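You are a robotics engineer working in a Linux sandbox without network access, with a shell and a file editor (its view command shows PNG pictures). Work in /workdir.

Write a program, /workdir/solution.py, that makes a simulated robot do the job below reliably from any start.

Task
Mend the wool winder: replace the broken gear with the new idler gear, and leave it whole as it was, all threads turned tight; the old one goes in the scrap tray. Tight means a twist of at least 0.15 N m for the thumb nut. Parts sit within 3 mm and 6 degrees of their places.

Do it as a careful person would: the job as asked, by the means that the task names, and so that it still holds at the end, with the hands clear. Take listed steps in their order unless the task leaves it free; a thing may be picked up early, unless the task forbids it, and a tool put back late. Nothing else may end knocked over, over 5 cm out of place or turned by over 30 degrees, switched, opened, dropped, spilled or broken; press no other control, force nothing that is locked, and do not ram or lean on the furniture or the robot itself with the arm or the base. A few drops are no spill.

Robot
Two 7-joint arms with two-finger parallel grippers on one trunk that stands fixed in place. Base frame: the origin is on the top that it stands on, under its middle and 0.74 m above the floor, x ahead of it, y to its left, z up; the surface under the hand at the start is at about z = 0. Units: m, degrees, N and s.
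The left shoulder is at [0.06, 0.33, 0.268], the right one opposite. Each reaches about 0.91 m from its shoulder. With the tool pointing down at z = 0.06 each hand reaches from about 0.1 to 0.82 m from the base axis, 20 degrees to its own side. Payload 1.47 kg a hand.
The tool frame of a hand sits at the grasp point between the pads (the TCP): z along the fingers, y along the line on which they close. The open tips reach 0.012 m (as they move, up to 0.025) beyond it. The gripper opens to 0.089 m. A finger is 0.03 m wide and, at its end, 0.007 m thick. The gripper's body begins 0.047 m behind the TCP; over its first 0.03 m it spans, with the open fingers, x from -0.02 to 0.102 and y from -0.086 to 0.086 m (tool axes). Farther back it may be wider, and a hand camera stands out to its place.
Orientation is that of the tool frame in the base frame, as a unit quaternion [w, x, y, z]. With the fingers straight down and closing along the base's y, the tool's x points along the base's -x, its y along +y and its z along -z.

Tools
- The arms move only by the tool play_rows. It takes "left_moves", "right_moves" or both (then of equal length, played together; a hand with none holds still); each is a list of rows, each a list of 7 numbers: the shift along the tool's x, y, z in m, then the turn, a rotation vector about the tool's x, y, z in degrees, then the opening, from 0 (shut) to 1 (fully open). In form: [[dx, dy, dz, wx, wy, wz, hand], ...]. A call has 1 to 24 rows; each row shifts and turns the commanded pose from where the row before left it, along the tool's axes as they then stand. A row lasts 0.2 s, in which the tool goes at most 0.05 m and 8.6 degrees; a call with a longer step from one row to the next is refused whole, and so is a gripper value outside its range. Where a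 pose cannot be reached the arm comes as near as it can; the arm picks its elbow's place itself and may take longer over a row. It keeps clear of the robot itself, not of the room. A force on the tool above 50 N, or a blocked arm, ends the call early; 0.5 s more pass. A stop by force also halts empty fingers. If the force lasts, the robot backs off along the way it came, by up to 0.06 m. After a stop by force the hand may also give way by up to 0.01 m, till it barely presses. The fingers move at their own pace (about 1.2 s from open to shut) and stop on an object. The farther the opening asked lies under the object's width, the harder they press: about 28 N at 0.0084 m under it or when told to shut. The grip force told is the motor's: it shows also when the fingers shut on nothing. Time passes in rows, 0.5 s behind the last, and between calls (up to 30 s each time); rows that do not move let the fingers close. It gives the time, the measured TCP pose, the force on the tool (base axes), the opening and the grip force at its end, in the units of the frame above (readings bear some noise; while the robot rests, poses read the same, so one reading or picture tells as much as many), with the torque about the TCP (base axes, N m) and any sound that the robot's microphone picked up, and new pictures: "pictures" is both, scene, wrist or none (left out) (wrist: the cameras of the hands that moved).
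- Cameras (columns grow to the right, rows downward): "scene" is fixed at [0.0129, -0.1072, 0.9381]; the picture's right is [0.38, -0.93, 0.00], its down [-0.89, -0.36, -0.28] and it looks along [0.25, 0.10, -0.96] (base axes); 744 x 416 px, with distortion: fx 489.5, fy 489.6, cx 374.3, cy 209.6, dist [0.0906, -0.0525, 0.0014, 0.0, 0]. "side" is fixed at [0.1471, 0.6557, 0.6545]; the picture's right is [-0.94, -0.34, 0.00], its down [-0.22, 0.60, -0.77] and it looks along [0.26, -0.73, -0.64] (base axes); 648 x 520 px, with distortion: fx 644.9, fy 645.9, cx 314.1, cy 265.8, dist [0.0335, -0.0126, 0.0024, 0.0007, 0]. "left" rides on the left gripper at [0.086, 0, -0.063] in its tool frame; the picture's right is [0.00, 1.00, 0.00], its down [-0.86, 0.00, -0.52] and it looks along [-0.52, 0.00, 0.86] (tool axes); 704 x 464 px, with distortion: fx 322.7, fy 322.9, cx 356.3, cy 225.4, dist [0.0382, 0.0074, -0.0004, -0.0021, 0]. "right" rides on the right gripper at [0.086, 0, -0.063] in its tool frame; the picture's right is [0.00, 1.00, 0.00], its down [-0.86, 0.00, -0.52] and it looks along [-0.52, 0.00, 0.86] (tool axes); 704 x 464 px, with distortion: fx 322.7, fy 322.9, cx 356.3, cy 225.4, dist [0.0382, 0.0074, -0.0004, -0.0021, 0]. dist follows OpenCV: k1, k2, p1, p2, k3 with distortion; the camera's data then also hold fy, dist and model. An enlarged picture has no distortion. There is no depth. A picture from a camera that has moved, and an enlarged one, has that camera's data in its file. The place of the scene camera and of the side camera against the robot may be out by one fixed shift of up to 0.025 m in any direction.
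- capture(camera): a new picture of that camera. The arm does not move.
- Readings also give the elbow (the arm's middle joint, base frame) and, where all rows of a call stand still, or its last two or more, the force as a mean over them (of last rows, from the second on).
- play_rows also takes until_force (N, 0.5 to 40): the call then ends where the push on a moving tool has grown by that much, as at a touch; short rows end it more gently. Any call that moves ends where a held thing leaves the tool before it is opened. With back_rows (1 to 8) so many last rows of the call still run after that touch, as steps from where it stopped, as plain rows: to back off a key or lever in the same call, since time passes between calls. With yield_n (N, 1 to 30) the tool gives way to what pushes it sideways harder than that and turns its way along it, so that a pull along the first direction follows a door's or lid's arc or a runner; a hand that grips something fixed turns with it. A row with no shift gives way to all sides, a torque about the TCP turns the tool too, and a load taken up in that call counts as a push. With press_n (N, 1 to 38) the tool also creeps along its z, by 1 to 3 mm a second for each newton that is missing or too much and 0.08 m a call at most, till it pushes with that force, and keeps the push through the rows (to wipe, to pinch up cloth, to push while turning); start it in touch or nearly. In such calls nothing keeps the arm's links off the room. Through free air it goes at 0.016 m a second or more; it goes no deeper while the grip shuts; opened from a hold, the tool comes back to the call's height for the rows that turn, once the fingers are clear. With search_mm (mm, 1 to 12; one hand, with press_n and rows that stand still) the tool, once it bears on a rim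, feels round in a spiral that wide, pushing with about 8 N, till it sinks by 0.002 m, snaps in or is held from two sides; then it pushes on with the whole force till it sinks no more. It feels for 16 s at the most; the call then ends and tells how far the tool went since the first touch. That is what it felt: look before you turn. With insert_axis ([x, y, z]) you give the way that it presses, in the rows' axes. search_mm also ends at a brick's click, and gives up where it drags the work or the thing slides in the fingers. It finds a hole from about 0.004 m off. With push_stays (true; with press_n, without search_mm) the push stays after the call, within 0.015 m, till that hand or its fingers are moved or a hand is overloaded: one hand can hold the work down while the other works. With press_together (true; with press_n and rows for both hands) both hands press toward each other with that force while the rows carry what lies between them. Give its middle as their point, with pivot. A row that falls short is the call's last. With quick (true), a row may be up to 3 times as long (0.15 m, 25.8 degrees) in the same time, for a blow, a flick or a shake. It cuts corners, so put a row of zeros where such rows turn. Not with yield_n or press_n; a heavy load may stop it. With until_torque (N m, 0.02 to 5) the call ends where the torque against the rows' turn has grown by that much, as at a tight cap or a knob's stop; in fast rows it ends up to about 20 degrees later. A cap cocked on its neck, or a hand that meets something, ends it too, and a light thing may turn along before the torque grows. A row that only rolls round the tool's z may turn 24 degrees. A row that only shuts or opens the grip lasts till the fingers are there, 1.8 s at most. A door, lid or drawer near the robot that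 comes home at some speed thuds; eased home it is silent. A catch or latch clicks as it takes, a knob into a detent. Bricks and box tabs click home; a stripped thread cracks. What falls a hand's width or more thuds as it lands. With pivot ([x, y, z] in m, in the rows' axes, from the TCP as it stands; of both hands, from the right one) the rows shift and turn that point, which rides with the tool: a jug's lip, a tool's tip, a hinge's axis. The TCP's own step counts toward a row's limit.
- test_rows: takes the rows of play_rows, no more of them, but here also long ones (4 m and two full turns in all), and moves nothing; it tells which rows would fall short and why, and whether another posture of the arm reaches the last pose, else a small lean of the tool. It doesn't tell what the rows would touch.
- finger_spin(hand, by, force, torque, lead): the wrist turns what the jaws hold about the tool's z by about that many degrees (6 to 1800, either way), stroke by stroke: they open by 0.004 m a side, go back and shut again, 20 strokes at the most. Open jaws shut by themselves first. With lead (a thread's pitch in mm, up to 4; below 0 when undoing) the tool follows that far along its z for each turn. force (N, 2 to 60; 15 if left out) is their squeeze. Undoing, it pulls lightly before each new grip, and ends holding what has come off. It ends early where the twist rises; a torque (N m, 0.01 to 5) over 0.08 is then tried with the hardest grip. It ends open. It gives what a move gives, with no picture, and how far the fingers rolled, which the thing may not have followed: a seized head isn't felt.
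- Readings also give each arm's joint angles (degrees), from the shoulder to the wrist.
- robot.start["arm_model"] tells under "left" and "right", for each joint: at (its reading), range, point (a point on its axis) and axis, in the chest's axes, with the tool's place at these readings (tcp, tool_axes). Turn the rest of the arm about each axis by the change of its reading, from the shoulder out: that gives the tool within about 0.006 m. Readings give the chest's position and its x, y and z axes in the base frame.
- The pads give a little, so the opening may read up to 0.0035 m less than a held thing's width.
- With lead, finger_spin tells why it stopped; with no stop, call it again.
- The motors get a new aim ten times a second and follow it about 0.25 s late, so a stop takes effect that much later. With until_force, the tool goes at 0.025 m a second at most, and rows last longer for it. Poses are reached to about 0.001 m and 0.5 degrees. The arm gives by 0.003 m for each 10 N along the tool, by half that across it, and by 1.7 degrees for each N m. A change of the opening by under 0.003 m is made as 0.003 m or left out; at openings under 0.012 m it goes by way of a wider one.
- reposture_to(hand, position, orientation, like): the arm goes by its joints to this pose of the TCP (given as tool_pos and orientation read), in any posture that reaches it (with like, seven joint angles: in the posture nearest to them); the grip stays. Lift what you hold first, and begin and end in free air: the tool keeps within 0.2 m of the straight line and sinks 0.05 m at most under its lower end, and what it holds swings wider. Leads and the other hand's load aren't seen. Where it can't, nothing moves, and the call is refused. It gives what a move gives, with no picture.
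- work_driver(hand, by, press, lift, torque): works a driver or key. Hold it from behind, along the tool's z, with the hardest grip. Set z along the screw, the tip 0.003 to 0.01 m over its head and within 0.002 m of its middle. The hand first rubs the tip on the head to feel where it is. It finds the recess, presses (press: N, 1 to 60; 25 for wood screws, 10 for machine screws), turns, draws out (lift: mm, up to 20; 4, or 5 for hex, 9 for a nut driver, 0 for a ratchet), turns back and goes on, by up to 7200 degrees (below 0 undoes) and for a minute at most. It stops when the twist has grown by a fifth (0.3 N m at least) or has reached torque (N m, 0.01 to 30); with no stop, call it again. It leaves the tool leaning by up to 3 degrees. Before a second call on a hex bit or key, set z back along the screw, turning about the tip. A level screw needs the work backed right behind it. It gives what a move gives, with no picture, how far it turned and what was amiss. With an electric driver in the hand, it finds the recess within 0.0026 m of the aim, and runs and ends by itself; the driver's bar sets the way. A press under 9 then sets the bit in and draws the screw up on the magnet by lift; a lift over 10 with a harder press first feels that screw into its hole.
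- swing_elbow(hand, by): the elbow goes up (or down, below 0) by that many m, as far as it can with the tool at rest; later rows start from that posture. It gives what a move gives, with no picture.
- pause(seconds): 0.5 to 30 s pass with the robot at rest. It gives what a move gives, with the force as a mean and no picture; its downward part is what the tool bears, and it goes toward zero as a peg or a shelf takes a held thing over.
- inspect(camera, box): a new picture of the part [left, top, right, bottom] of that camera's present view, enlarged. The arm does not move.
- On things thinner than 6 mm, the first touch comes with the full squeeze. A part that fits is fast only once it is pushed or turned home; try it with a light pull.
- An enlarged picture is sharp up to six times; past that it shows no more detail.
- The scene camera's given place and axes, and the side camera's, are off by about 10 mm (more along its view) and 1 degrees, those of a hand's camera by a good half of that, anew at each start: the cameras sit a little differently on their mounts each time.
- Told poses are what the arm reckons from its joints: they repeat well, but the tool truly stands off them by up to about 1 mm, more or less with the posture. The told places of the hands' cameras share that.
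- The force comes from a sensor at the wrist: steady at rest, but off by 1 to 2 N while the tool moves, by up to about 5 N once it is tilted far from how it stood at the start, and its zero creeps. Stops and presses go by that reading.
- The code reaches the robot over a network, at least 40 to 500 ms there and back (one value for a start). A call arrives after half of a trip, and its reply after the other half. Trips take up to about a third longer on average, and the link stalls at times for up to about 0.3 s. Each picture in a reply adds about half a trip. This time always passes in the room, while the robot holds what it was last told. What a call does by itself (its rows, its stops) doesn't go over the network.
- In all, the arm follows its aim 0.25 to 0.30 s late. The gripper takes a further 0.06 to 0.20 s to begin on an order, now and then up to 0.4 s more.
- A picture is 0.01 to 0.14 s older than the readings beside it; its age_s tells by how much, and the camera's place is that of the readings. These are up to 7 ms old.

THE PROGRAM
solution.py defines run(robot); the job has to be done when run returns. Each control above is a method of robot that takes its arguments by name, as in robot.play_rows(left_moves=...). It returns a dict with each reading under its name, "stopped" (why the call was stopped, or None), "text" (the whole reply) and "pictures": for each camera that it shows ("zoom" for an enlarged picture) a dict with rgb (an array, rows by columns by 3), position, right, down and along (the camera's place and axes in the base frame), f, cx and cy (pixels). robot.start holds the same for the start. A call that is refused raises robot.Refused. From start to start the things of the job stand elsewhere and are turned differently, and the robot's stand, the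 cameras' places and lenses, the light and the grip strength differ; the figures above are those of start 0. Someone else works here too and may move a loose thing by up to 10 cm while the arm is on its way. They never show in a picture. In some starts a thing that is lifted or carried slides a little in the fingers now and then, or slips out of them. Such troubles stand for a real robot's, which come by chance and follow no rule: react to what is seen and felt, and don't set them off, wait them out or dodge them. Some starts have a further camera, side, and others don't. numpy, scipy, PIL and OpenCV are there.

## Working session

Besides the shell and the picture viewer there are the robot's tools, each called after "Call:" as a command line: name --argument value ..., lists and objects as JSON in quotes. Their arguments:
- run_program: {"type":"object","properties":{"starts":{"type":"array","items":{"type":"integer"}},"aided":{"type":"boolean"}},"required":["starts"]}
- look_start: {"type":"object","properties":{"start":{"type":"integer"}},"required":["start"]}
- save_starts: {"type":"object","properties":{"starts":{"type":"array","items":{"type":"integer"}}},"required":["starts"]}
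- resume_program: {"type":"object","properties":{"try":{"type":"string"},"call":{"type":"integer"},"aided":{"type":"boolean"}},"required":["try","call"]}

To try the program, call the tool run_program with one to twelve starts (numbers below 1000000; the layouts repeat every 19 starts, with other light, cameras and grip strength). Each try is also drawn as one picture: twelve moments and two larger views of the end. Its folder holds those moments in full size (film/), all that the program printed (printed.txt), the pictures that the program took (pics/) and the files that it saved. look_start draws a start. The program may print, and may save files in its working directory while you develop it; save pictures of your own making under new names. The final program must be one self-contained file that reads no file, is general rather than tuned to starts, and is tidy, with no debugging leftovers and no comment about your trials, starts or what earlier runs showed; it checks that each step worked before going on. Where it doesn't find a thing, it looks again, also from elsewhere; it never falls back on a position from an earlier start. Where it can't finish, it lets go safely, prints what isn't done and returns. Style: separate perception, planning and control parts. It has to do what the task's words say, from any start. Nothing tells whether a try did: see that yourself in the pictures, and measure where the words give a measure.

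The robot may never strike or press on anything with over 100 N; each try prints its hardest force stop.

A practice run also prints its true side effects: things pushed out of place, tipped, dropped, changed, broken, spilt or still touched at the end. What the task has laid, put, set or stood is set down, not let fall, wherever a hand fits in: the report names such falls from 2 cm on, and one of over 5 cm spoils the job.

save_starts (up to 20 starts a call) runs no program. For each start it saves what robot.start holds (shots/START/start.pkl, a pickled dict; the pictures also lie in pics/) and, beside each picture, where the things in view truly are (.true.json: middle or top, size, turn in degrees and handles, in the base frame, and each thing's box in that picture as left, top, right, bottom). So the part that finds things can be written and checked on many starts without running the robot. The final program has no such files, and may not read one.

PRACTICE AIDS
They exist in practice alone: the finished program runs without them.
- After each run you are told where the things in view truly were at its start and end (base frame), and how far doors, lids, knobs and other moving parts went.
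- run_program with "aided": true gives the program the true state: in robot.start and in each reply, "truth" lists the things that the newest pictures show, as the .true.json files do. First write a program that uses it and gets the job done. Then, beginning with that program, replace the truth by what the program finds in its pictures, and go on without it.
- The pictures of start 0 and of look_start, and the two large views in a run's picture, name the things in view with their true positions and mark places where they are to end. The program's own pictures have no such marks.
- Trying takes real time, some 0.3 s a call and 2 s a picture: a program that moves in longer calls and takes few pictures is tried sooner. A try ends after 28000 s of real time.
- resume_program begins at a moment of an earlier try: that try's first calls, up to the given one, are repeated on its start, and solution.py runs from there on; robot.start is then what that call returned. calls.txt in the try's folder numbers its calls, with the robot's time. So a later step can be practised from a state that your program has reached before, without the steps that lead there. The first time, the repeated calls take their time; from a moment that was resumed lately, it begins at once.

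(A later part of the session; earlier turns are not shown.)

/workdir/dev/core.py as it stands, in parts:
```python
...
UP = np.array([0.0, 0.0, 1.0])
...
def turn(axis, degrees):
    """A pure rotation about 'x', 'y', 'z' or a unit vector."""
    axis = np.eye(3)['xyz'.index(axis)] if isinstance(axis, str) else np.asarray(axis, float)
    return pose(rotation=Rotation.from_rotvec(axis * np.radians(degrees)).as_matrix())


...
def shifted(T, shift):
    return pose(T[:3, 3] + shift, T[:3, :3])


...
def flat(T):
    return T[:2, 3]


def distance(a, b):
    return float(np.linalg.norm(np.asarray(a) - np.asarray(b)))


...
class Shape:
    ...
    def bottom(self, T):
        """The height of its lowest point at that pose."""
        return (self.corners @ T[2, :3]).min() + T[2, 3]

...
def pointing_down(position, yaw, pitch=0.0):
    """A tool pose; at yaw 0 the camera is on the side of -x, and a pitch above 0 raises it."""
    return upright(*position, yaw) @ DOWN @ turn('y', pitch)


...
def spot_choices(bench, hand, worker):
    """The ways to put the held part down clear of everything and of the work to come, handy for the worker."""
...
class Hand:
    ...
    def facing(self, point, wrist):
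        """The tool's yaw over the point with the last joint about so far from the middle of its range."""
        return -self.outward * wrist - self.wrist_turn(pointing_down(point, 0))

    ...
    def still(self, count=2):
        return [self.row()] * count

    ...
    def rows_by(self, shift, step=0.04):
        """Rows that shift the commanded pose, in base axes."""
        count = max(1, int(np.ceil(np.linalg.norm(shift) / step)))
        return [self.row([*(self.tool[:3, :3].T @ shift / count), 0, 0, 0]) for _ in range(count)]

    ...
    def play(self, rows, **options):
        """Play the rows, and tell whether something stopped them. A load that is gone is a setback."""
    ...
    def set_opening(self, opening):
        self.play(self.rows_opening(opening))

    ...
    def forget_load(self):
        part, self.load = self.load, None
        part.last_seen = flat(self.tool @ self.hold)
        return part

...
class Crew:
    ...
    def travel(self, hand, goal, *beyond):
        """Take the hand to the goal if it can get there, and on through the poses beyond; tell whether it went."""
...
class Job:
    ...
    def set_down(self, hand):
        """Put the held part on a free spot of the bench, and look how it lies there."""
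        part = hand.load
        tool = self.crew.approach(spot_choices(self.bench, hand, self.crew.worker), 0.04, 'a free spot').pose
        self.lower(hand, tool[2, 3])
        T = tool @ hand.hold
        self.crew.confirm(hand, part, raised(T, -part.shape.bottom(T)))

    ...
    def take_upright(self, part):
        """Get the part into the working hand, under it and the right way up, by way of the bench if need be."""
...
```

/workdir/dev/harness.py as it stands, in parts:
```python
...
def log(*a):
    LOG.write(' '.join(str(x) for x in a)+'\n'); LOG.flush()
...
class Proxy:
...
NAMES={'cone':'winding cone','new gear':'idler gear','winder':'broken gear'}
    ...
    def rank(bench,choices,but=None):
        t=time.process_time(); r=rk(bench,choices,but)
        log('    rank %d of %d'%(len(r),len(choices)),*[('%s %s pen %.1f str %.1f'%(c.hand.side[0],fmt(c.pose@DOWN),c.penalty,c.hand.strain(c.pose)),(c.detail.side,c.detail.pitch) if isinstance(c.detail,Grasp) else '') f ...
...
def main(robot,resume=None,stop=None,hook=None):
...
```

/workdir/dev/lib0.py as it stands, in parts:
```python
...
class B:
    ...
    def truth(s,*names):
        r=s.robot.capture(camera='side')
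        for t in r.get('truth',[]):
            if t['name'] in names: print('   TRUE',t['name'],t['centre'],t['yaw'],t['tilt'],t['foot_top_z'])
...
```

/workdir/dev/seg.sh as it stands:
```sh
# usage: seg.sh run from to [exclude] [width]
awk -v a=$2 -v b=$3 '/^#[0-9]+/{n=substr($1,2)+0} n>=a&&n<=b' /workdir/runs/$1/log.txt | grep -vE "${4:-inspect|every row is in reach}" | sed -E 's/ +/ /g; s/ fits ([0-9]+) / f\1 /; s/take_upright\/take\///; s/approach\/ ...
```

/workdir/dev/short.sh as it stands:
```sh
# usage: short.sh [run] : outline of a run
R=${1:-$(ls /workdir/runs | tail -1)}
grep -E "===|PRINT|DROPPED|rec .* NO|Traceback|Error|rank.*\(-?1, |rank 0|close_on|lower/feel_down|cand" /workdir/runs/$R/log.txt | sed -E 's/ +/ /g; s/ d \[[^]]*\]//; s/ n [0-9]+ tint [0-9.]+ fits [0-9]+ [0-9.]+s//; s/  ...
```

```bash
cd /workdir; cat runs/036_start9/printed.txt; sh dev/seg.sh 036_start9 203 260 "inspect|every row|rank" 150 | sed 's/fit\///; s/run_down\///'
```

```text
 rec thumb nut OK (317.37 44.63 76.23 | 0.1 -0.3 64.8) d [ 0.74 -0.35 0.03 0.14 -0.07 -0. ] score 0.83 n 134 tint 0.85 f1 0.0s mid [317.37 44.6 83.18]
 fit winder (316.00 46.28 0.47 | 0.1 0.0 90.0) score 0.74 n 486 mount 
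#205 458s go r (314.80 47.30 103.40 | 0.3 -0.4 -92.1) F [ 0. -0.1 0.7] Tz 0.000 w 23.2/28 j3 47 j7 -22
#206 459s fit r (314.90 47.50 93.70 | 0.3 -0.4 -92.1) F [-0.2 -0.2 -0.1] Tz 0.000 w 23.2/28 j3 46 j7 -21
#207 463s feel_down r (315.00 47.10 77.40 | 0.1 -0.4 -92.2) F [ 0.9 1. -2.4] Tz 0.010 w 23.2/28 j3 47 j7 -18 TOUCH
#208 466s start r (315.10 47.20 77.30 | 0.0 -0.6 -137.4) F [-2.7 -2.4 1. ] Tz 0.020 w 23.2/28 j3 39 j7 23
#209 467s start/_comes_up/lift r (315.10 47.20 77.30 | 0.0 -0.6 -137.2) F [-3.6 -2.7 0.1] Tz -0.010 w 23.2/28 j3 39 j7 23 TOUCH
#210 468s start/_comes_up r (315.10 47.20 77.30 | 0.0 -0.6 -137.2) F [-3.7 -2.7 0.1] Tz -0.020 w 23.2/28 j3 39 j7 23
#211 472s _two_strokes/_reach_back r (316.20 48.40 77.30 | -0.1 0.2 -44.9) F [-0.2 0.4 0.7] Tz 0.010 w 33.5/0 j3 53 j7 -63
#212 479s _two_strokes r (314.00 46.10 75.90 | -0.1 -0.3 -135.1) F [-2.7 0.2 1.2] Tz 0.030 w 23.2/25 j3 38 j7 21
#213 481s _two_strokes/_reach_back r (316.10 46.10 76.10 | 0.0 -0.1 -45.1) F [0. 0.1 0.3] Tz 0.000 w 33.5/0 j3 54 j7 -62
#214 488s _two_strokes r (314.70 46.40 75.80 | -0.2 -0.5 -135.1) F [-3.1 0.2 1.6] Tz 0.020 w 23.2/25 j3 38 j7 20
#215 491s _two_strokes/_reach_back r (315.60 46.50 76.00 | -0.1 0 -44.8) F [0. 0.4 0.5] Tz 0.010 w 33.5/0 j3 53 j7 -63
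#216 497s _two_strokes r (314.50 46.40 75.20 | -0.1 -0.1 -135.2) F [-1.3 2.8 0. ] Tz 0.010 w 23.2/26 j3 37 j7 21
#217 500s _two_strokes/_reach_back r (314.70 46.10 75.40 | -0.1 0.1 -44.7) F [-0.1 -0.1 0.3] Tz 0.000 w 33.5/0 j3 53 j7 -63
#218 507s _two_strokes r (314.70 46.70 74.50 | -0.3 -0.5 -135.3) F [-2.7 -1. 1.8] Tz 0.020 w 23.6/26 j3 36 j7 20
#219 509s _two_strokes/_reach_back r (315.40 47.20 74.70 | -0.5 -0.1 -44.9) F [-0.1 -0.2 0.2] Tz -0.010 w 33.5/0 j3 52 j7 -62
#220 515s _two_strokes r (314.70 46.80 74.20 | 0.1 0.3 -135.0) F [-0.7 0.7 0.3] Tz -0.030 w 23.6/26 j3 36 j7 21
#221 518s _two_strokes/_reach_back r (314.80 46.60 74.40 | 0.4 0.2 -45.0) F [-0.1 0.2 0.5] Tz 0.010 w 34.0/0 j3 52 j7 -63
#222 524s _two_strokes r (315.10 47.20 73.50 | -0.1 0.0 -135.1) F [2.6 2.7 0.3] Tz 0.010 w 24.0/25 j3 36 j7 20
#223 527s _two_strokes/_reach_back r (314.30 46.30 73.70 | -0.1 0 -44.9) F [-0.2 0.3 0.4] Tz 0.000 w 34.0/0 j3 52 j7 -63
#224 534s _two_strokes r (315.00 47.10 73.20 | -0.4 -0.4 -135.0) F [-0.4 0.5 0.1] Tz -0.020 w 24.0/25 j3 36 j7 20
#225 536s _two_strokes/_reach_back r (314.80 47.60 73.30 | -0.3 0.0 -45.0) F [-0.3 0. 0.6] Tz 0.010 w 34.0/0 j3 51 j7 -63
#226 544s _two_strokes r (315.20 47.20 72.00 | -0.1 0.0 -135.0) F [0.8 1.6 0.1] Tz 0.000 w 24.0/25 j3 35 j7 20
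#227 547s _two_strokes/_reach_back r (314.60 46.60 72.80 | -0.3 -0.1 -45.2) F [-0.2 0.1 0.5] Tz -0.010 w 34.0/0 j3 50 j7 -63
#228 554s _two_strokes r (315.40 47.40 71.90 | 0.0 0.1 -134.8) F [-0.9 -0.2 0.5] Tz -0.020 w 23.6/24 j3 33 j7 20
#229 556s _two_strokes/_reach_back r (315.20 48.10 72.30 | 0.2 0.2 -45.0) F [-0.3 -0.2 0. ] Tz 0.000 w 33.5/0 j3 49 j7 -64
#230 563s _two_strokes r (315.10 46.80 71.70 | -0.2 -0.2 -135.2) F [-0.1 0.4 0.6] Tz -0.020 w 23.2/25 j3 34 j7 20
#231 565s _reach_back r (315.00 47.00 71.70 | 0 0.1 -45.0) F [-0.2 0.2 0.5] Tz 0.000 w 33.5/0 j3 50 j7 -63
#232 566s run_down r (314.80 47.10 70.60 | 0 0.1 -44.9) F [-0.4 0.1 0.4] Tz 0.000 w 33.5/0 j3 50 j7 -63
#233 572s run_down r (315.10 47.20 70.40 | 0 -0.1 -135.0) F [-0.1 0.4 0.4] Tz -0.010 w 23.2/25 j3 34 j7 20
#234 575s _reach_back r (315.00 47.90 70.30 | -0.2 -0.1 -44.7) F [-0.4 -0.2 0.2] Tz 0.000 w 33.5/0 j3 48 j7 -64
#235 576s run_down r (314.20 47.10 71.80 | -0.1 0.5 -45.3) F [-0.1 0.1 0.4] Tz 0.000 w 33.5/0 j3 48 j7 -64
#236 581s run_down r (315.50 47.50 71.40 | -0.2 0.1 -135.3) F [1.6 2.1 0.4] Tz 0.020 w 23.2/25 j3 33 j7 20
#237 584s _reach_back r (314.40 47.10 70.80 | 0.3 0 -44.8) F [-0.4 0. 0.2] Tz 0.000 w 33.5/0 j3 49 j7 -64
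#238 585s run_down r (315.30 47.90 71.00 | -0.3 0.1 -44.9) F [-0.1 0.2 0.6] Tz 0.000 w 33.5/0 j3 49 j7 -64
#239 591s run_down r (315.20 47.20 70.50 | -0.1 -0.1 -134.8) F [1.1 2. 0.4] Tz 0.000 w 23.2/25 j3 34 j7 20
#240 594s _reach_back r (315.20 48.00 70.90 | -0.3 -0.1 -45.0) F [-0.2 -0.2 0.2] Tz 0.000 w 33.5/0 j3 47 j7 -64
#241 596s run_down r (314.80 47.20 70.90 | -0.2 0.4 -45.0) F [-0.4 0. 0.2] Tz 0.010 w 33.5/0 j3 48 j7 -65
#242 600s run_down r (315.40 47.40 70.70 | -0.4 0.2 -135.1) F [2. 1.6 0.6] Tz 0.040 w 23.2/25 j3 33 j7 19
#243 603s _reach_back r (314.70 47.60 70.50 | 0.0 0.3 -44.9) F [0. 0.1 0.3] Tz 0.000 w 33.5/0 j3 48 j7 -64
#244 604s run_down r (314.60 47.60 70.60 | 0.0 0.3 -45.0) F [0.1 0.2 0.2] Tz 0.000 w 33.5/0 j3 48 j7 -64
#245 607s run_down r (315.30 46.70 70.40 | 0 0.3 -53.7) F [0.2 0.3 0.4] Tz -0.060 w 23.2/25 j3 46 j7 -56 stopped in row 4 (right hand): the torque
#246 609s _tighten/_reach_back r (315.20 46.60 70.20 | 0.0 0.3 -44.5) F [-0.1 0.2 0.5] Tz 0.000 w 33.5/0 j3 48 j7 -65
#247 610s _tighten r (314.40 47.30 70.20 | 0.0 0.3 -45.0) F [0.2 0.3 0.5] Tz 0.000 w 33.5/0 j3 48 j7 -64
#248 612s _tighten/set_opening r (314.40 47.30 70.20 | 0.0 0.3 -45.0) F [-0.1 -0. 0. ] Tz 0.000 w 24.0/26 j3 48 j7 -64
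#249 613s _tighten r (314.30 47.50 70.20 | 0.0 0.3 -50.9) F [ 0. -0.1 -0.1] Tz 0.090 w 23.6/26 j3 47 j7 -59
#250 615s _tighten r (314.50 47.40 70.20 | 0.0 -0.3 -57.1) F [ 0. -0.3 -0.3] Tz 0.080 w 23.2/25 j3 46 j7 -52
#251 616s _tighten r (314.40 47.60 70.20 | 0.0 -0.3 -62.9) F [ 0.4 0.4 -0.3] Tz 0.150 w 23.2/25 j3 44 j7 -47
#252 618s _tighten r (314.40 47.80 70.20 | 0 -0.2 -68.8) F [ 0.3 -0.2 -0.1] Tz 0.230 w 23.2/25 j3 43 j7 -42
#253 620s let_go r (314.40 47.80 70.10 | 0 -0.2 -69.0) F [ 0. -0.3 -0.2] Tz 0.000 w 32.4/0 j3 43 j7 -42
#254 624s let_go r (314.80 47.90 129.80 | 0 -0.2 -69.0) F [-0.2 -0.4 -0.1] Tz 0.000 w 32.4/0 j3 48 j7 -49
 rec thumb nut OK (316.06 45.99 40.71 | 0.1 -0.1 65.0) d [ 0.01 -0.31 -0.36 0.19 0.01 -0. ] score 0.80 n 175 tint 0.68 f1 0.1s mid [316.07 45.97 47.66
#256 _run_module_as_main/_run_code capture scene 
```

```bash
cd /workdir; sh dev/seg.sh 035_start17 152 228 "inspect|every row|go r|let_go" 175 | sed 's/recover\///; s/pick_up\///'
```

```text
#152 _run_module_as_main/_run_code capture scene 
=== step 1 recover call 152 real 42 cpu 2
 rank 32 of 54 ('r (508.72 -241.91 362.39 | 0 22.0 133.0) pen 0.0 str 0.0', '') 0.0s
#153 locate/find/overlook/reaches test_rows right hand would fall short: row 4, 5, 6 (row 4: joint 6, 7 at its end (1 is at the shoulder); short by 0.014 m and 15.0 de
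#154 locate/find/overlook/reaches test_rows right hand would fall short: row 4, 5, 6, 7 (row 4: joint 6, 7 at its end (1 is at the shoulder); short by 0.001 m and 11.0
#155 locate/find/overlook/reaches test_rows right hand would fall short: row 5, 6, 7 (row 5: joint 6, 7 at its end (1 is at the shoulder); short by 0.001 m and 16.0 de
#158 345s locate/find/overlook/raise_elbow r (514.70 -231.90 362.20 | 0.0 21.9 173.0) F [0. 0.2 0. ] Tz -0.010 w 88.1/0 j3 -91 j7 172 OOR
#159 locate/find/overlook/look capture right 
 cand cone [(449, -342, 112), (361, -436, 15)] 0.7s
 rec cone OK (468.66 -348.14 50.06 | -151.2 -52.9 142.9) d [ 21.43 -6.54 50.06 92.71 -92.73 -53.69] score 0.57 n 438 tint 0.77 f9 0.5s mid [ 429.78 -347.94 21.06] T[ 429. -349
 rank 42 of 144 ('r (410.71 -346.32 34.89 | -22.0 56.0 156.0) pen 14.9 str 1.2', (1, 58)) 0.0s
#161 reaches test_rows right hand would fall short: row 4 (row 4: the arm would meet the robot's body; short by 0.056 m and 0.0 degrees; another posture of the
#162 reaches test_rows right hand would fall short: row 5 (row 5: the arm would meet the robot's body; short by 0.056 m and 0.0 degrees; another posture of the
#163 reaches test_rows right hand would fall short: row 5 (row 5: the arm would meet the robot's body; short by 0.056 m and 0.0 degrees; another posture of the
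#166 357s raise_elbow r (427.10 -322.20 100.20 | 17.3 14.5 170.7) F [0.2 0.3 0. ] Tz -0.020 w 51.1/0 j3 -81 j7 174 OOR
 rec cone OK (469.07 -349.75 50.70 | -160.0 -56.0 151.1) d [ 0.04 -2.01 -0.87 5.96 -0.18 1.09] score 0.57 n 417 tint 0.71 f1 0.1s mid [ 430.25 -347.27 21.72] T[ 429. -349. 27.
 rec cone OK (469.16 -350.21 49.33 | -161.0 -57.3 151.9) d [ 0.09 -0.46 -1.35 1.1 0.85 -0.12] score 0.52 n 373 tint 0.72 f1 0.1s mid [ 429.92 -347.09 20.98] T[ 429. -349. 27.]
#170 364s close_on/set_opening r (423.00 -342.10 42.60 | 11.4 14.6 171.1) F [0.4 0. 0.5] Tz -0.020 w 36.7/28 j3 -76 j7 148
#171 366s lift r (423.50 -341.70 57.40 | 11.4 14.6 171.1) F [ 0.3 0.2 -0.5] Tz -0.020 w 36.7/28 j3 -79 j7 149
 rank 849 of 960 ('r (555.53 -401.25 49.24 | 0.8 1.6 169.7) pen -0.7 str 0.0', '') 0.1s
#174 371s take_upright/set_down/raise_elbow r (554.20 -400.60 88.10 | 1.0 1.7 169.6) F [ 0.2 0.3 -1.5] Tz 0.000 w 36.7/28 j3 -31 j7 165 OOR
#175 373s take_upright/set_down/lower r (555.70 -400.90 62.40 | 0.9 1.7 169.7) F [ 0.2 0.1 -0.5] Tz 0.000 w 36.7/28 j3 -39 j7 159
#176 377s take_upright/set_down/lower/feel_down r (555.20 -400.90 50.90 | 0.9 1.7 169.7) F [0.1 0.4 0.5] Tz 0.000 w 36.7/27 j3 -42 j7 156 TOUCH
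 rec cone NO (600.80 -408.70 43.27 | -161.8 -74.5 151.1) d [-1.02 1.59 -1.95 -4.06 4.12 -0.77] score 0.24 n 434 tint 0.62 f1 0.1s mid [ 555.81 -401.07 26.83] T[ 559. -396. 27.
#180 take_upright/set_down/confirm/look capture right 
 cand cone [(585, -400, -30), (462, -441, 38), (505, -333, -68)] 0.5s
 rec cone OK (603.92 -382.48 34.61 | -102.6 0.1 103.4) d [ 20.98 16.67 34.61 -97.82 -72.75 89.8 ] score 0.63 n 398 tint 0.62 f9 0.4s mid [ 559.05 -397.63 24.11] T[ 559. -396. 
 rank 36 of 144 ('r (543.15 -397.78 37.29 | -32.1 53.6 152.2) pen 8.4 str 0.0', (1, 58)) 0.0s
 rec cone OK (603.77 -384.59 42.74 | -110.8 -17.6 108.5) d [-0.28 -1.93 7.45 19.19 -2.97 3.85] score 0.65 n 428 tint 0.79 f1 0.1s mid [ 560.61 -397.98 25.11] T[ 559. -396. 27.
 rank 36 of 144 ('r (546.71 -399.70 39.07 | -38.7 51.3 148.2) pen 8.7 str 0.0', (1, 58)) 0.0s
 rec cone OK (603.19 -385.53 44.00 | -114.4 -25.6 112.2) d [-1.34 -1.72 2.89 8.7 -0.41 2.34] score 0.64 n 408 tint 0.83 f1 0.1s mid [ 560.69 -397.82 24.11] T[ 559. -396. 27.] 
PRINT Setback: the right hand was stopped: stopped in row 16 (right hand): the force on the tool changed by as much as was asked; the commanded pose now lies on the row's line
 rank 36 of 144 ('r (544.95 -397.06 36.77 | -30.2 54.1 153.6) pen 9.4 str 0.0', (1, 58)) 0.0s
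 rec cone OK (603.50 -384.73 42.53 | -112.1 -22.0 110.5) d [-0.42 -0.16 0.18 -4.11 0.7 -0.81] score 0.67 n 393 tint 0.80 f1 0.1s mid [ 560.59 -397.79 24.07] T[ 559. -396. 27.]
 rec cone OK (604.20 -383.63 39.83 | -108.3 -14.5 107.6) d [ 0.2 0.6 -1.58 -8.28 0.94 -1.63] score 0.56 n 346 tint 0.62 f1 0.1s mid [ 560.62 -397.93 24.06] T[ 559. -396. 27.] 
#195 411s close_on/set_opening r (543.40 -395.80 34.90 | -23.8 55.6 157.9) F [0.5 0. 0.4] Tz -0.040 w 35.5/28 j3 -10 j7 17
#196 413s lift r (542.30 -395.60 49.30 | -23.8 55.6 157.9) F [ 0.6 0.3 -0.6] Tz -0.040 w 35.5/28 j3 -10 j7 18
 rank 475 of 960 ('r (501.98 -191.15 60.75 | 25.5 -43.7 115.1) pen -1.2 str 0.0', '') 0.3s
#200 423s take_upright/set_down/raise_elbow r (511.50 -182.70 98.70 | 25.2 -43.6 115.5) F [ 0.3 -0.3 -0.7] Tz -0.020 w 35.5/28 j3 -20 j7 45 OOR
#201 425s take_upright/set_down/lower r (511.40 -182.60 72.50 | 25.5 -43.7 115.3) F [ 0.1 -0.1 -0.5] Tz 0.000 w 35.5/28 j3 -20 j7 44
#202 428s take_upright/set_down/lower/feel_down r (512.00 -182.60 64.30 | 25.5 -43.7 115.3) F [ 0.2 -0.3 0.5] Tz 0.010 w 35.5/28 j3 -20 j7 44 TOUCH
#203 429s take_upright/set_down/lower/feel_down r (512.00 -182.60 64.30 | 25.5 -43.7 115.3) F [ 0.1 -0.3 0.5] Tz 0.000 w 35.5/28 j3 -20 j7 44 TOUCH
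#204 431s take_upright/set_down/lower/feel_down r (512.10 -182.70 64.30 | 25.5 -43.7 115.3) F [ 0. -0.2 0.4] Tz 0.000 w 35.5/28 j3 -20 j7 44 TOUCH
 MOVED winding cone [0.492, -0.177, 0.051] -63.0 -> [0.48, -0.173, 0.048] -60.0 0
 rec cone NO (487.59 -181.29 -0.00 | 0 0.0 34.8) d [-1.91 2.12 -0. -0. 0. -1.85] score 0.26 n 288 tint 0.47 f1 0.1s mid [ 484.01 -183.77 48.31] T[ 480. -173. 48.] yaw -60.0 ti
#208 take_upright/set_down/confirm/look capture right 
 cand cone [] 1.5s
 rank 38 of 54 ('r (502.93 -173.33 362.39 | 0.0 22.0 -141.1) pen 0.0 str 0.0', '') 0.0s
#212 locate/find/overlook/look capture right 
 cand cone [(478, -170, 120), (545, -425, 60)] 0.7s
 rec cone OK (480.07 -168.71 2.09 | -1.6 -0.5 113.9) d [ 3.08 1.01 2.09 1.1 -1.22 1.42] score 0.84 n 332 tint 0.87 f9 0.5s mid [ 480.82 -173.62 50.34] T[ 480. -173. 48.] yaw -
 rank 141 of 480 ('r (479.65 -168.59 68.47 | 0.0 0.0 -66.1) pen 0.0 str 0.1', (-1, 0)) 0.1s
 rec cone OK (478.53 -169.17 0.00 | 0 0.0 120.1) d [-1.22 -0.34 0. -0. -0. 6.14] score 0.84 n 329 tint 0.85 f1 0.1s mid [ 480.71 -172.93 48.31] T[ 480. -173. 48.] yaw -60.0 ti
 rec cone OK (478.35 -168.82 0.00 | 0 0 120.2) d [-0.19 0.35 0. 0. 0. 0.1 ] score 0.90 n 293 tint 0.86 f1 0.1s mid [ 480.53 -172.58 48.31] T[ 480. -173. 48.] yaw -60.0 tilt 0
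#219 464s close_on/set_opening r (478.20 -169.20 68.90 | -0.2 -0.1 -59.9) F [0.7 0. 0. ] Tz 0.000 w 35.5/28 j3 -10 j7 -101
#220 466s lift r (477.80 -169.20 83.70 | -0.2 -0.1 -59.9) F [ 0.6 0. -0.6] Tz 0.000 w 35.5/28 j3 -10 j7 -101
 rank 773 of 960 ('r (484.00 -182.43 68.90 | -0.2 -0.1 -59.9) pen -1.1 str 0.2', '') 0.2s
#223 472s set_down/lower r (484.50 -182.20 80.90 | 0.1 -0.1 -59.7) F [ 0.5 -0.1 -0.5] Tz 0.000 w 35.5/28 j3 -15 j7 -104
#224 475s set_down/lower/feel_down r (484.50 -182.10 68.90 | 0.1 -0.1 -59.7) F [0.3 0. 0.5] Tz 0.000 w 35.5/28 j3 -15 j7 -104 TOUCH
 rec cone OK (484.64 -182.40 0.00 | 0.0 0 119.8) d [ 0.82 -0.16 0. 0. 0. -0.35] score 0.86 n 324 tint 0.84 f1 0.1s mid [ 486.8 -186.17 48.31] T[ 486. -187. 48.] yaw -60.0 tilt
#228 _run_module_as_main/_run_code capture scene 
=== step 2 drop call 228 real 243 cpu 20
 rank 40 of 64 ('r (248.76 -27.53 26.90 | 0 0.0 -134.8) pen 0.0 str 0.0', (-1, 0)) 0.0s
```

```bash
cd /workdir; tail -3 runs/033_start8/calls.txt | cut -c1-200; ls runs/033_start8/*.pkl runs/034_start8/*.pkl; cat runs/034_start8/printed.txt | cut -c1-200; head -3 runs/034_start8/log.txt | cut -c1-200; cat > solution.py <<'E'
import sys; sys.path.insert(0,'/workdir/dev')
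import harness; from drops import *
def hook(job,P):
    return [('fit crank', partial(job.fit, job.bench.parts[1]))]
def run(robot): harness.main(robot,resume='/workdir/runs/033_start8/state_end.pkl',hook=hook)
E
```

```text
99 203.7 s play_rows
100 204.1 s inspect
101 204.7 s capture
runs/033_start8/state02.pkl
runs/033_start8/state_end.pkl
runs/034_start8/state00.pkl
runs/034_start8/state_end.pkl
#171 Setback: the crank can't be stood up.
#197 Setback: the crank slipped out of the fingers.
DONE 232 calls
=== step 0 fit crank call 101 real 0 cpu 1
    rank 18 of 28 ('r (177.86 68.31 27.59 | -4.6 0.0 -112.5) pen 11.2 str 0.0', (-1, 0)) 0.0s
#102 fit/take_upright/take/pick_up/approach/travel/reaches test_rows every row is in reach
```

Call:
resume_program --try "033_start8" --call 99 --aided true

```text
start 8: the program ran to its end; ended at 343 s after 69 calls; force stops 0; side effects: none; picture: runs/037_start8/film.png
truly, at the start (base frame, m): drive gear middle [0.315, 0.095, 0.043], turned -90.0 degrees; idler gear middle [0.068, 0.189, 0.006], turned 30.0 degrees; bridge plate middle [0.315, 0.059, 0.036], turned -90.0 degrees; thumb nut middle [0.315, 0.047, 0.048], turned -90.0 degrees; crank middle [0.315, 0.108, 0.077], turned -90.0 degrees; winding cone middle [0.315, 0.007, 0.104], turned -90.0 degrees; broken gear middle [0.315, 0.047, 0.024], turned -90.0 degrees; dish top [0.238, -0.181, 0.004], turned -86.0 degrees; wool winder leaflet middle [0.487, 0.084, 0.133], turned -90.0 degrees; finial middle [0.305, 0.39, 0.015], turned 180.0 degrees; scrap tray middle [0.238, -0.181, 0.009], turned -86.0 degrees
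truly, at the end (base frame, m): drive gear middle [0.315, 0.095, 0.043], turned -90.0 degrees; spindle gear middle [0.315, 0.011, 0.042], turned -90.0 degrees; idler gear middle [0.068, 0.189, 0.006], turned 30.0 degrees; bridge plate middle [0.315, 0.059, 0.036], turned -90.0 degrees; thumb nut middle [0.315, 0.047, 0.048], turned -90.0 degrees; crank middle [0.315, 0.108, 0.077], turned -90.0 degrees; winding cone middle [0.329, -0.344, 0.048], turned -135.0 degrees; broken gear middle [0.315, 0.047, 0.024], turned -90.0 degrees; dish top [0.238, -0.181, 0.004], turned -86.0 degrees; wool winder leaflet middle [0.487, 0.084, 0.133], turned -90.0 degrees; scrap tray middle [0.238, -0.181, 0.009], turned -86.0 degrees; finial middle [0.305, 0.39, 0.015], turned 180.0 degrees; bust section middle [0.358, 0.5, 0.04], turned -100.0 degrees; padded arm middle [0.224, 0.534, 0.007], turned -86.0 degrees; padded arm middle [0.222, 0.454, 0.007], turned -93.0 degrees; dress form foot middle [0.285, 0.65, 0.013], turned -90.0 degrees
DONE 170 calls
```

```bash
cd /workdir; sh dev/short.sh 037_start8 170
```

```text
=== step 0 fit crank call 101 real 0 cpu 0
 rank 18 of 32 ('l (177 70 27 | 0 -15 67) pen 13 str 0', (1, -15)) 0s
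 rank 18 of 32 ('l (177 70 27 | 0 -15 67) pen 13 str 0', (1, -15)) 0s
#128 259s close_on l (174 71 27 | -0 -15 66) F [-1 -0 -0] w 48/28
#134 274s feel_down l (180 -1 26 | -3 56 65) F [ 1 -1 2] w 48/28 TOUCH
 rank 28 of 64 ('r (164 -3 26 | 0 0 154) pen 0 str 0', (-1, 0)) 0s
#148 306s close_on r (165 -6 27 | 0 0 154) F [-0 0 -0] w 22/28
```

```bash
cd /workdir; cat > dev/drops.py <<'E'
"""dev only: deliberate drops"""
from harness import *
from functools import partial
def drop(job,P,name,pitch,height,place=None,yaw=None,roll=0):
    part=[p for p in job.bench.parts if p.name==name][0]
    hand=job.take_upright(part)
    if place is None:
        cs=rank(job.bench,spot_choices(job.bench,hand,hand)); cs=[c for c in cs if distance(flat(c.pose),hand.shoulder[:2])>0.36] or cs; place=flat(cs[0].pose)
    for w,sg in ((0,1),(90,1),(-90,1),(0,-1),(90,-1),(-90,-1)):
        T=pointing_down((*place,0.2),hand.facing((*place,0),w) if yaw is None else yaw,sg*pitch)@turn('x',roll)
        T=shifted(T,[*(np.array(place)-flat(T@hand.hold)),height-part.shape.bottom(T@hand.hold)])
        if job.crew.travel(hand,T): break
    else: raise Exception('no drop pose')
    hand.forget_load(); hand.set_opening(0.088); hand.play(hand.rows_by(UP*0.1)+hand.still(4))
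    P.capture(camera='scene'); t=P.truth[NAMES.get(name,name)]; log('DROPPED',name,t['centre'],t.get('yaw'),t.get('tilt')); print('dropped',name,t['centre'],t.get('tilt'))
def recover(job,name):
    part=[p for p in job.bench.parts if p.name==name][0]
    job.set_down(job.take_upright(part))
def part(job,name): return [p for p in job.bench.parts if p.name==name][0]
E
cat > solution.py <<'E'
import sys; sys.path.insert(0,'/workdir/dev')
import harness; from drops import *
def hook(job,P):
    S=[]
    for name,pitch,h in (('thumb nut',60,0.07),('thumb nut',70,0.12),('thumb nut',45,0.16),('bridge plate',50,0.10)):
        S+=[('drop',partial(drop,job,P,name,pitch,h))]
    S+=[('recover',partial(recover,job,'thumb nut')),('recover',partial(recover,job,'bridge plate'))]
    return S
def run(robot): harness.main(robot,resume='/workdir/runs/032_start17/state05.pkl',hook=hook)
E
```

```text
(no output)
```

Call:
resume_program --try "032_start17" --call 138 --aided true

```text
start 17: the program ran to its end; ended at 1015 s after 446 calls; force stops 0; side effects: df finial tipped; df finial was pushed out of place; df finial was dropped, not set down; picture: runs/038_start17/film.png
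truly, at the start (base frame, m): drive gear middle [0.365, 0.045, 0.043], turned -90.0 degrees; spindle gear middle [0.365, -0.039, 0.042], turned -90.0 degrees; idler gear middle [0.207, 0.064, 0.006], turned -148.0 degrees; bridge plate middle [0.365, 0.009, 0.036], turned -90.0 degrees; thumb nut middle [0.365, -0.003, 0.048], turned -90.0 degrees; crank middle [0.365, 0.059, 0.077], turned -90.0 degrees; winding cone middle [0.365, -0.043, 0.104], turned -90.0 degrees; broken gear middle [0.365, -0.003, 0.024], turned -90.0 degrees; dish top [0.244, -0.138, 0.004], turned -96.0 degrees; wool winder leaflet middle [0.579, 0.1, 0.133], turned -90.0 degrees; scrap tray middle [0.244, -0.138, 0.009], turned -96.0 degrees; finial middle [0.355, 0.34, 0.015], turned -180.0 degrees
truly, at the end (base frame, m): drive gear middle [0.365, 0.045, 0.043], turned -90.0 degrees; spindle gear middle [0.365, -0.039, 0.042], turned -90.0 degrees; idler gear middle [0.207, 0.064, 0.006], turned -148.0 degrees; bridge plate middle [0.318, -0.246, 0.005], turned -135.0 degrees; thumb nut middle [0.468, 0.229, 0.007], turned -4.0 degrees; crank middle [0.258, -0.018, 0.019], turned -135.0 degrees; winding cone middle [0.462, -0.199, 0.048], turned -90.0 degrees; broken gear middle [0.365, -0.003, 0.024], turned -90.0 degrees; dish top [0.244, -0.138, 0.004], turned -96.0 degrees; padded arm middle [0.273, 0.484, 0.007], turned -86.0 degrees; bust section middle [0.408, 0.45, 0.04], turned -100.0 degrees; dress form foot middle [0.335, 0.6, 0.013], turned -90.0 degrees; padded arm middle [0.272, 0.404, 0.007], turned -93.0 degrees; waist section middle [0.265, 0.73, 0.013], turned -105.0 degrees
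dropped thumb nut [0.468, 0.229, 0.007] 0
#189 Setback: the thumb nut was moved.
#206 Setback: the thumb nut was moved.
#223 Setback: the thumb nut was moved.
#260 Setback: the thumb nut was moved.
dropped thumb nut [0.468, 0.229, 0.007] 0
#379 Setback: the fingers didn't close on the thumb nut.
#460 Setback: the thumb nut was moved.
#485 Setback: no hand can get at the thumb nut.
#494 Setback: the right hand fell short of its goal.
#517 Setback: no hand can get at the thumb nut.
#535 Setback: the fingers didn't close on the thumb nut.
#580 Setback: the right hand fell short of its goal.
GAVE UP at drop
```

```bash
cd /workdir; sh dev/seg.sh 038_start17 150 300 "inspect|every row|go r|let_go|rank|raise_elbow|reaches|go l" 215 | sed 's/recover\///; s/pick_up\///; s/drop\///' | head -70
```

```text
#150 337s drop r (329.10 164.40 192.90 | -0.4 60.0 -118.9) F [ 0.3 0.3 -0.1] Tz 0.010 w 87.6/0 j3 -30 j7 12
#151 drop capture scene 
DROPPED thumb nut [0.468, 0.229, 0.007] -4.0 0
#152 _run_module_as_main/_run_code capture scene 
=== step 1 drop call 152 real 44 cpu 2
#156 locate/find/overlook/look capture right 
 cand thumb nut [(355, 342, 0), (402, 429, 0), (467, 229, 0)] 0.1s
 rec thumb nut OK (354.70 337.82 12.39 | 0.2 7.5 -0.0) d [ 0.28 -4.4 12.39 0.17 7.47 -0.02] score 0.56 n 175 tint 0.76 f8 0.3s mid [355.61 337.8 19.28] T[468. 229. 7.] yaw -4.0 tilt 0
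#166 calibrate/look capture left 
#169 calibrate/look capture left 
#172 calibrate/look capture left 
#175 calibrate/look capture left 
 rec winder NO (375.12 -0.12 -11.86 | 0.8 -0.1 89.6) d [ 8.17 -3.05 -11.86 0.15 0.84 -0.37] score 0.42 n 1145 tint 0.90 f1 0.1s mid [375.99 -6.69 51.62] T[365. -3. 24.] yaw -90.0 tilt 0
 rec winder OK (364.44 5.05 -16.55 | 0.6 1.4 89.9) d [ -2.5 6.12 -16.55 -1.42 0.59 -0.04] score 0.56 n 1018 tint 0.99 f1 0.1s mid [365.08 0.23 47.09] T[365. -3. 24.] yaw -90.0 tilt 0
 rec winder OK (359.45 -5.23 -19.49 | -0.1 0.6 89.9) d [-11.49 3.85 -19.49 -0.59 -0.13 -0.02] score 0.91 n 1155 tint 0.99 f1 0.1s mid [359.3 -10.97 44.08] T[365. -3. 24.] yaw -90.0 tilt 0
 rec winder OK (365.80 -9.84 -19.27 | -1.0 -0.3 89.8) d [ -1.14 -16.77 -19.27 0.27 -1.01 -0.15] score 0.88 n 1134 tint 0.96 f1 0.1s mid [364.66 -16.54 44.19] T[365. -3. 24.] yaw -90.0 tilt 0
 fit winder (365.66 -3.55 -0.00 | 0 0 89.9) score 0.90 n 4482 mount [ 2.13 2.77 -20.36 -0.24 -0.41 -0.3 ]
 rec thumb nut NO (360.03 338.56 21.62 | -0.1 20.9 -0.0) d [ 6.82 -3.41 20.62 -0.3 13.46 0.06] score 0.37 n 169 tint 0.57 f1 0.0s mid [362.51 338.58 28.11] T[468. 229. 7.] yaw -4.0 tilt 0
#179 confirm/look capture left 
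 cand thumb nut [(348, 338, 0), (348, 338, 0), (388, 438, 0)] 0.0s
 rec thumb nut OK (354.53 338.53 10.73 | -0.2 5.7 -0.0) d [ 6.19 0.44 10.73 -0.15 5.69 0. ] score 0.60 n 177 tint 0.91 f8 0.3s mid [355.22 338.55 17.64] T[468. 229. 7.] yaw -4.0 tilt 0
 rec thumb nut NO (350.52 337.84 0.00 | 0.0 0.0 -0.0) d [ 2.31 -0.67 0. 0. 0. -0. ] score 0.21 n 176 tint 0.97 f1 0.0s mid [350.52 337.84 6.95] T[468. 229. 7.] yaw -4.0 tilt 0
#184 confirm/look capture left 
 cand thumb nut [(349, 339, 0), (349, 339, 0), (390, 439, 0)] 0.0s
 rec thumb nut OK (354.81 338.46 10.83 | 0.3 5.1 0.0) d [ 5.48 -0.16 10.83 0.26 5.1 0. ] score 0.59 n 176 tint 0.91 f8 0.3s mid [355.43 338.43 17.75] T[468. 229. 7.] yaw -4.0 tilt 0
 rec thumb nut NO (346.69 338.74 0.00 | 0 0.0 -0.0) d [-2.15 0.1 0. -0. 0. -0.01] score 0.28 n 159 tint 1.00 f1 0.0s mid [346.69 338.74 6.95] T[468. 229. 7.] yaw -4.0 tilt 0
#188 confirm/look capture left 
 cand thumb nut [(342, 339, 0), (341, 339, 0), (378, 457, 0)] 0.0s
 rec thumb nut OK (349.37 339.91 14.91 | 9.9 50.0 2.7) d [ 7.42 1.15 14.91 8.07 50.07 -1.81] score 0.62 n 171 tint 0.69 f8 0.3s mid [354.67 338.96 19.31] T[468. 229. 7.] yaw -4.0 tilt 0
PRINT Setback: the thumb nut was moved.
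#190 say capture scene 
#191 say capture right 
 rec thumb nut NO (352.52 339.71 16.22 | 9.5 34.9 -3.2) d [ 11.52 -0.53 9.77 0.92 -15.44 -4.23] score 0.40 n 170 tint 0.82 f1 0.1s mid [356.37 338.34 21.84] T[468. 229. 7.] yaw -4.0 tilt 0
#196 confirm/look capture left 
 cand thumb nut [(349, 340, 0), (390, 444, 0), (316, 388, 0)] 0.0s
 rec thumb nut OK (354.80 338.60 10.97 | 1.3 5.0 0.1) d [ 5.69 -0.75 10.97 1.3 5. 0.01] score 0.60 n 175 tint 0.90 f8 0.3s mid [355.41 338.44 17.89] T[468. 229. 7.] yaw -4.0 tilt 0
 rec thumb nut NO (350.40 338.57 -0.00 | 0.0 0 0.0) d [ 1.38 -1.43 -0. 0. -0. 0. ] score 0.24 n 175 tint 0.99 f1 0.0s mid [350.4 338.57 6.95] T[468. 229. 7.] yaw -4.0 tilt 0
#201 confirm/look capture left 
 cand thumb nut [(349, 339, 0), (349, 338, 0), (390, 438, 0)] 0.0s
 rec thumb nut OK (354.64 338.48 10.73 | -0.1 5.1 -0.0) d [ 5.5 0.36 10.73 -0.09 5.12 0. ] score 0.60 n 176 tint 0.91 f8 0.3s mid [355.26 338.49 17.65] T[468. 229. 7.] yaw -4.0 tilt 0
 rec thumb nut NO (347.04 338.52 0.00 | 0 0.0 -0.0) d [-1.6 -0.04 0. -0. 0. -0.01] score 0.32 n 159 tint 1.00 f1 0.0s mid [347.04 338.52 6.95] T[468. 229. 7.] yaw -4.0 tilt 0
#205 confirm/look capture left 
 cand thumb nut [(343, 339, 0), (342, 339, 0), (379, 456, 0)] 0.0s
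 rec thumb nut OK (351.36 340.03 15.08 | 10.7 40.9 1.8) d [ 8.6 1.35 15.08 9.59 40.97 -2.13] score 0.58 n 170 tint 0.67 f8 0.3s mid [355.87 338.88 20.24] T[468. 229. 7.] yaw -4.0 tilt 0
PRINT Setback: the thumb nut was moved.
#207 say capture scene 
#208 say capture right 
 rec thumb nut NO (352.30 339.98 16.25 | 11.2 34.2 -1.5) d [10.49 -0.42 11.18 1.27 -6.97 -2.56] score 0.40 n 172 tint 0.82 f1 0.1s mid [356.1 338.53 21.89] T[468. 229. 7.] yaw -4.0 tilt 0
#213 confirm/look capture left 
 cand thumb nut [(349, 341, 0), (390, 445, 0), (317, 388, 0)] 0.0s
 rec thumb nut OK (354.60 338.83 11.12 | 1.6 5.2 0.1) d [ 5.68 -1.69 11.12 1.58 5.15 0. ] score 0.58 n 175 tint 0.91 f8 0.3s mid [355.22 338.64 18.04] T[468. 229. 7.] yaw -4.0 tilt 0
 rec thumb nut NO (350.29 339.04 0.00 | 0.0 0.0 -0.0) d [ 1.51 -1.32 0. 0. 0. -0.01] score 0.21 n 175 tint 0.98 f1 0.0s mid [350.29 339.04 6.95] T[468. 229. 7.] yaw -4.0 tilt 0
#218 confirm/look capture left 
 cand thumb nut [(349, 339, 0), (391, 438, 0), (310, 305, 0)] 0.0s
 rec thumb nut OK (354.82 338.32 10.96 | -0.1 4.9 0.0) d [ 5.92 -0.16 10.96 -0.08 4.89 0.01] score 0.60 n 177 tint 0.89 f8 0.3s mid [355.41 338.33 17.88] T[468. 229. 7.] yaw -4.0 tilt 0
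 rec thumb nut NO (347.07 338.60 0.00 | 0 0.0 -0.0) d [-1.69 0.23 0. -0. 0. -0.02] score 0.26 n 159 tint 1.00 f1 0.1s mid [347.07 338.6 6.95] T[468. 229. 7.] yaw -4.0 tilt 0
#222 confirm/look capture left 
 cand thumb nut [(343, 339, 0), (342, 339, 0), (378, 457, 0)] 0.0s
 rec thumb nut OK (350.65 342.62 14.56 | -4.6 51.7 -45.1) d [ 7.77 4.13 14.56 16.24 50.45 -39.85] score 0.55 n 175 tint 0.71 f8 0.3s mid [354.88 339.16 18.85] T[468. 229. 7.] yaw -4.0 tilt 0
PRINT Setback: the thumb nut was moved.
#224 say capture scene 
#225 say capture right 
 rec thumb nut NO (352.40 339.73 16.45 | 1.1 35.8 -44.4) d [ 9.42 -3.43 9.74 -8.29 -14.15 -3.28] score 0.44 n 177 tint 0.76 f1 0.0s mid [355.22 336.79 22.09] T[468. 229. 7.] yaw -4.0 tilt 0
#230 confirm/look capture left 
 cand thumb nut [(350, 343, 0), (226, 411, 0), (226, 411, 0)] 0.0s
 rec thumb nut OK (354.12 338.74 11.02 | 5.9 4.1 0.2) d [ 4.02 -4.54 11.02 5.87 4.11 -0.01] score 0.61 n 176 tint 0.87 f8 0.3s mid [354.62 338.03 17.92] T[468. 229. 7.] yaw -4.0 tilt 0
 rec thumb nut OK (354.77 338.16 12.25 | 1.7 1.9 -0.1) d [ 4.43 -5.19 11.3 -4.15 -2.19 0.08] score 0.58 n 176 tint 0.80 f1 0.0s mid [355.01 337.95 19.19] T[468. 229. 7.] yaw -4.0 tilt 0
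 rec thumb nut NO (348.00 343.60 0.00 | 0 0.0 -0.2) d [-1.4 1.12 0. -0. 0. -0.01] score 0.25 n 158 tint 0.99 f1 0.1s mid [348. 343.6 6.95] T[468. 229. 7.] yaw -4.0 tilt 0
#237 confirm/look capture left 
 cand thumb nut [(345, 347, 0), (345, 347, 0)] 0.0s
```

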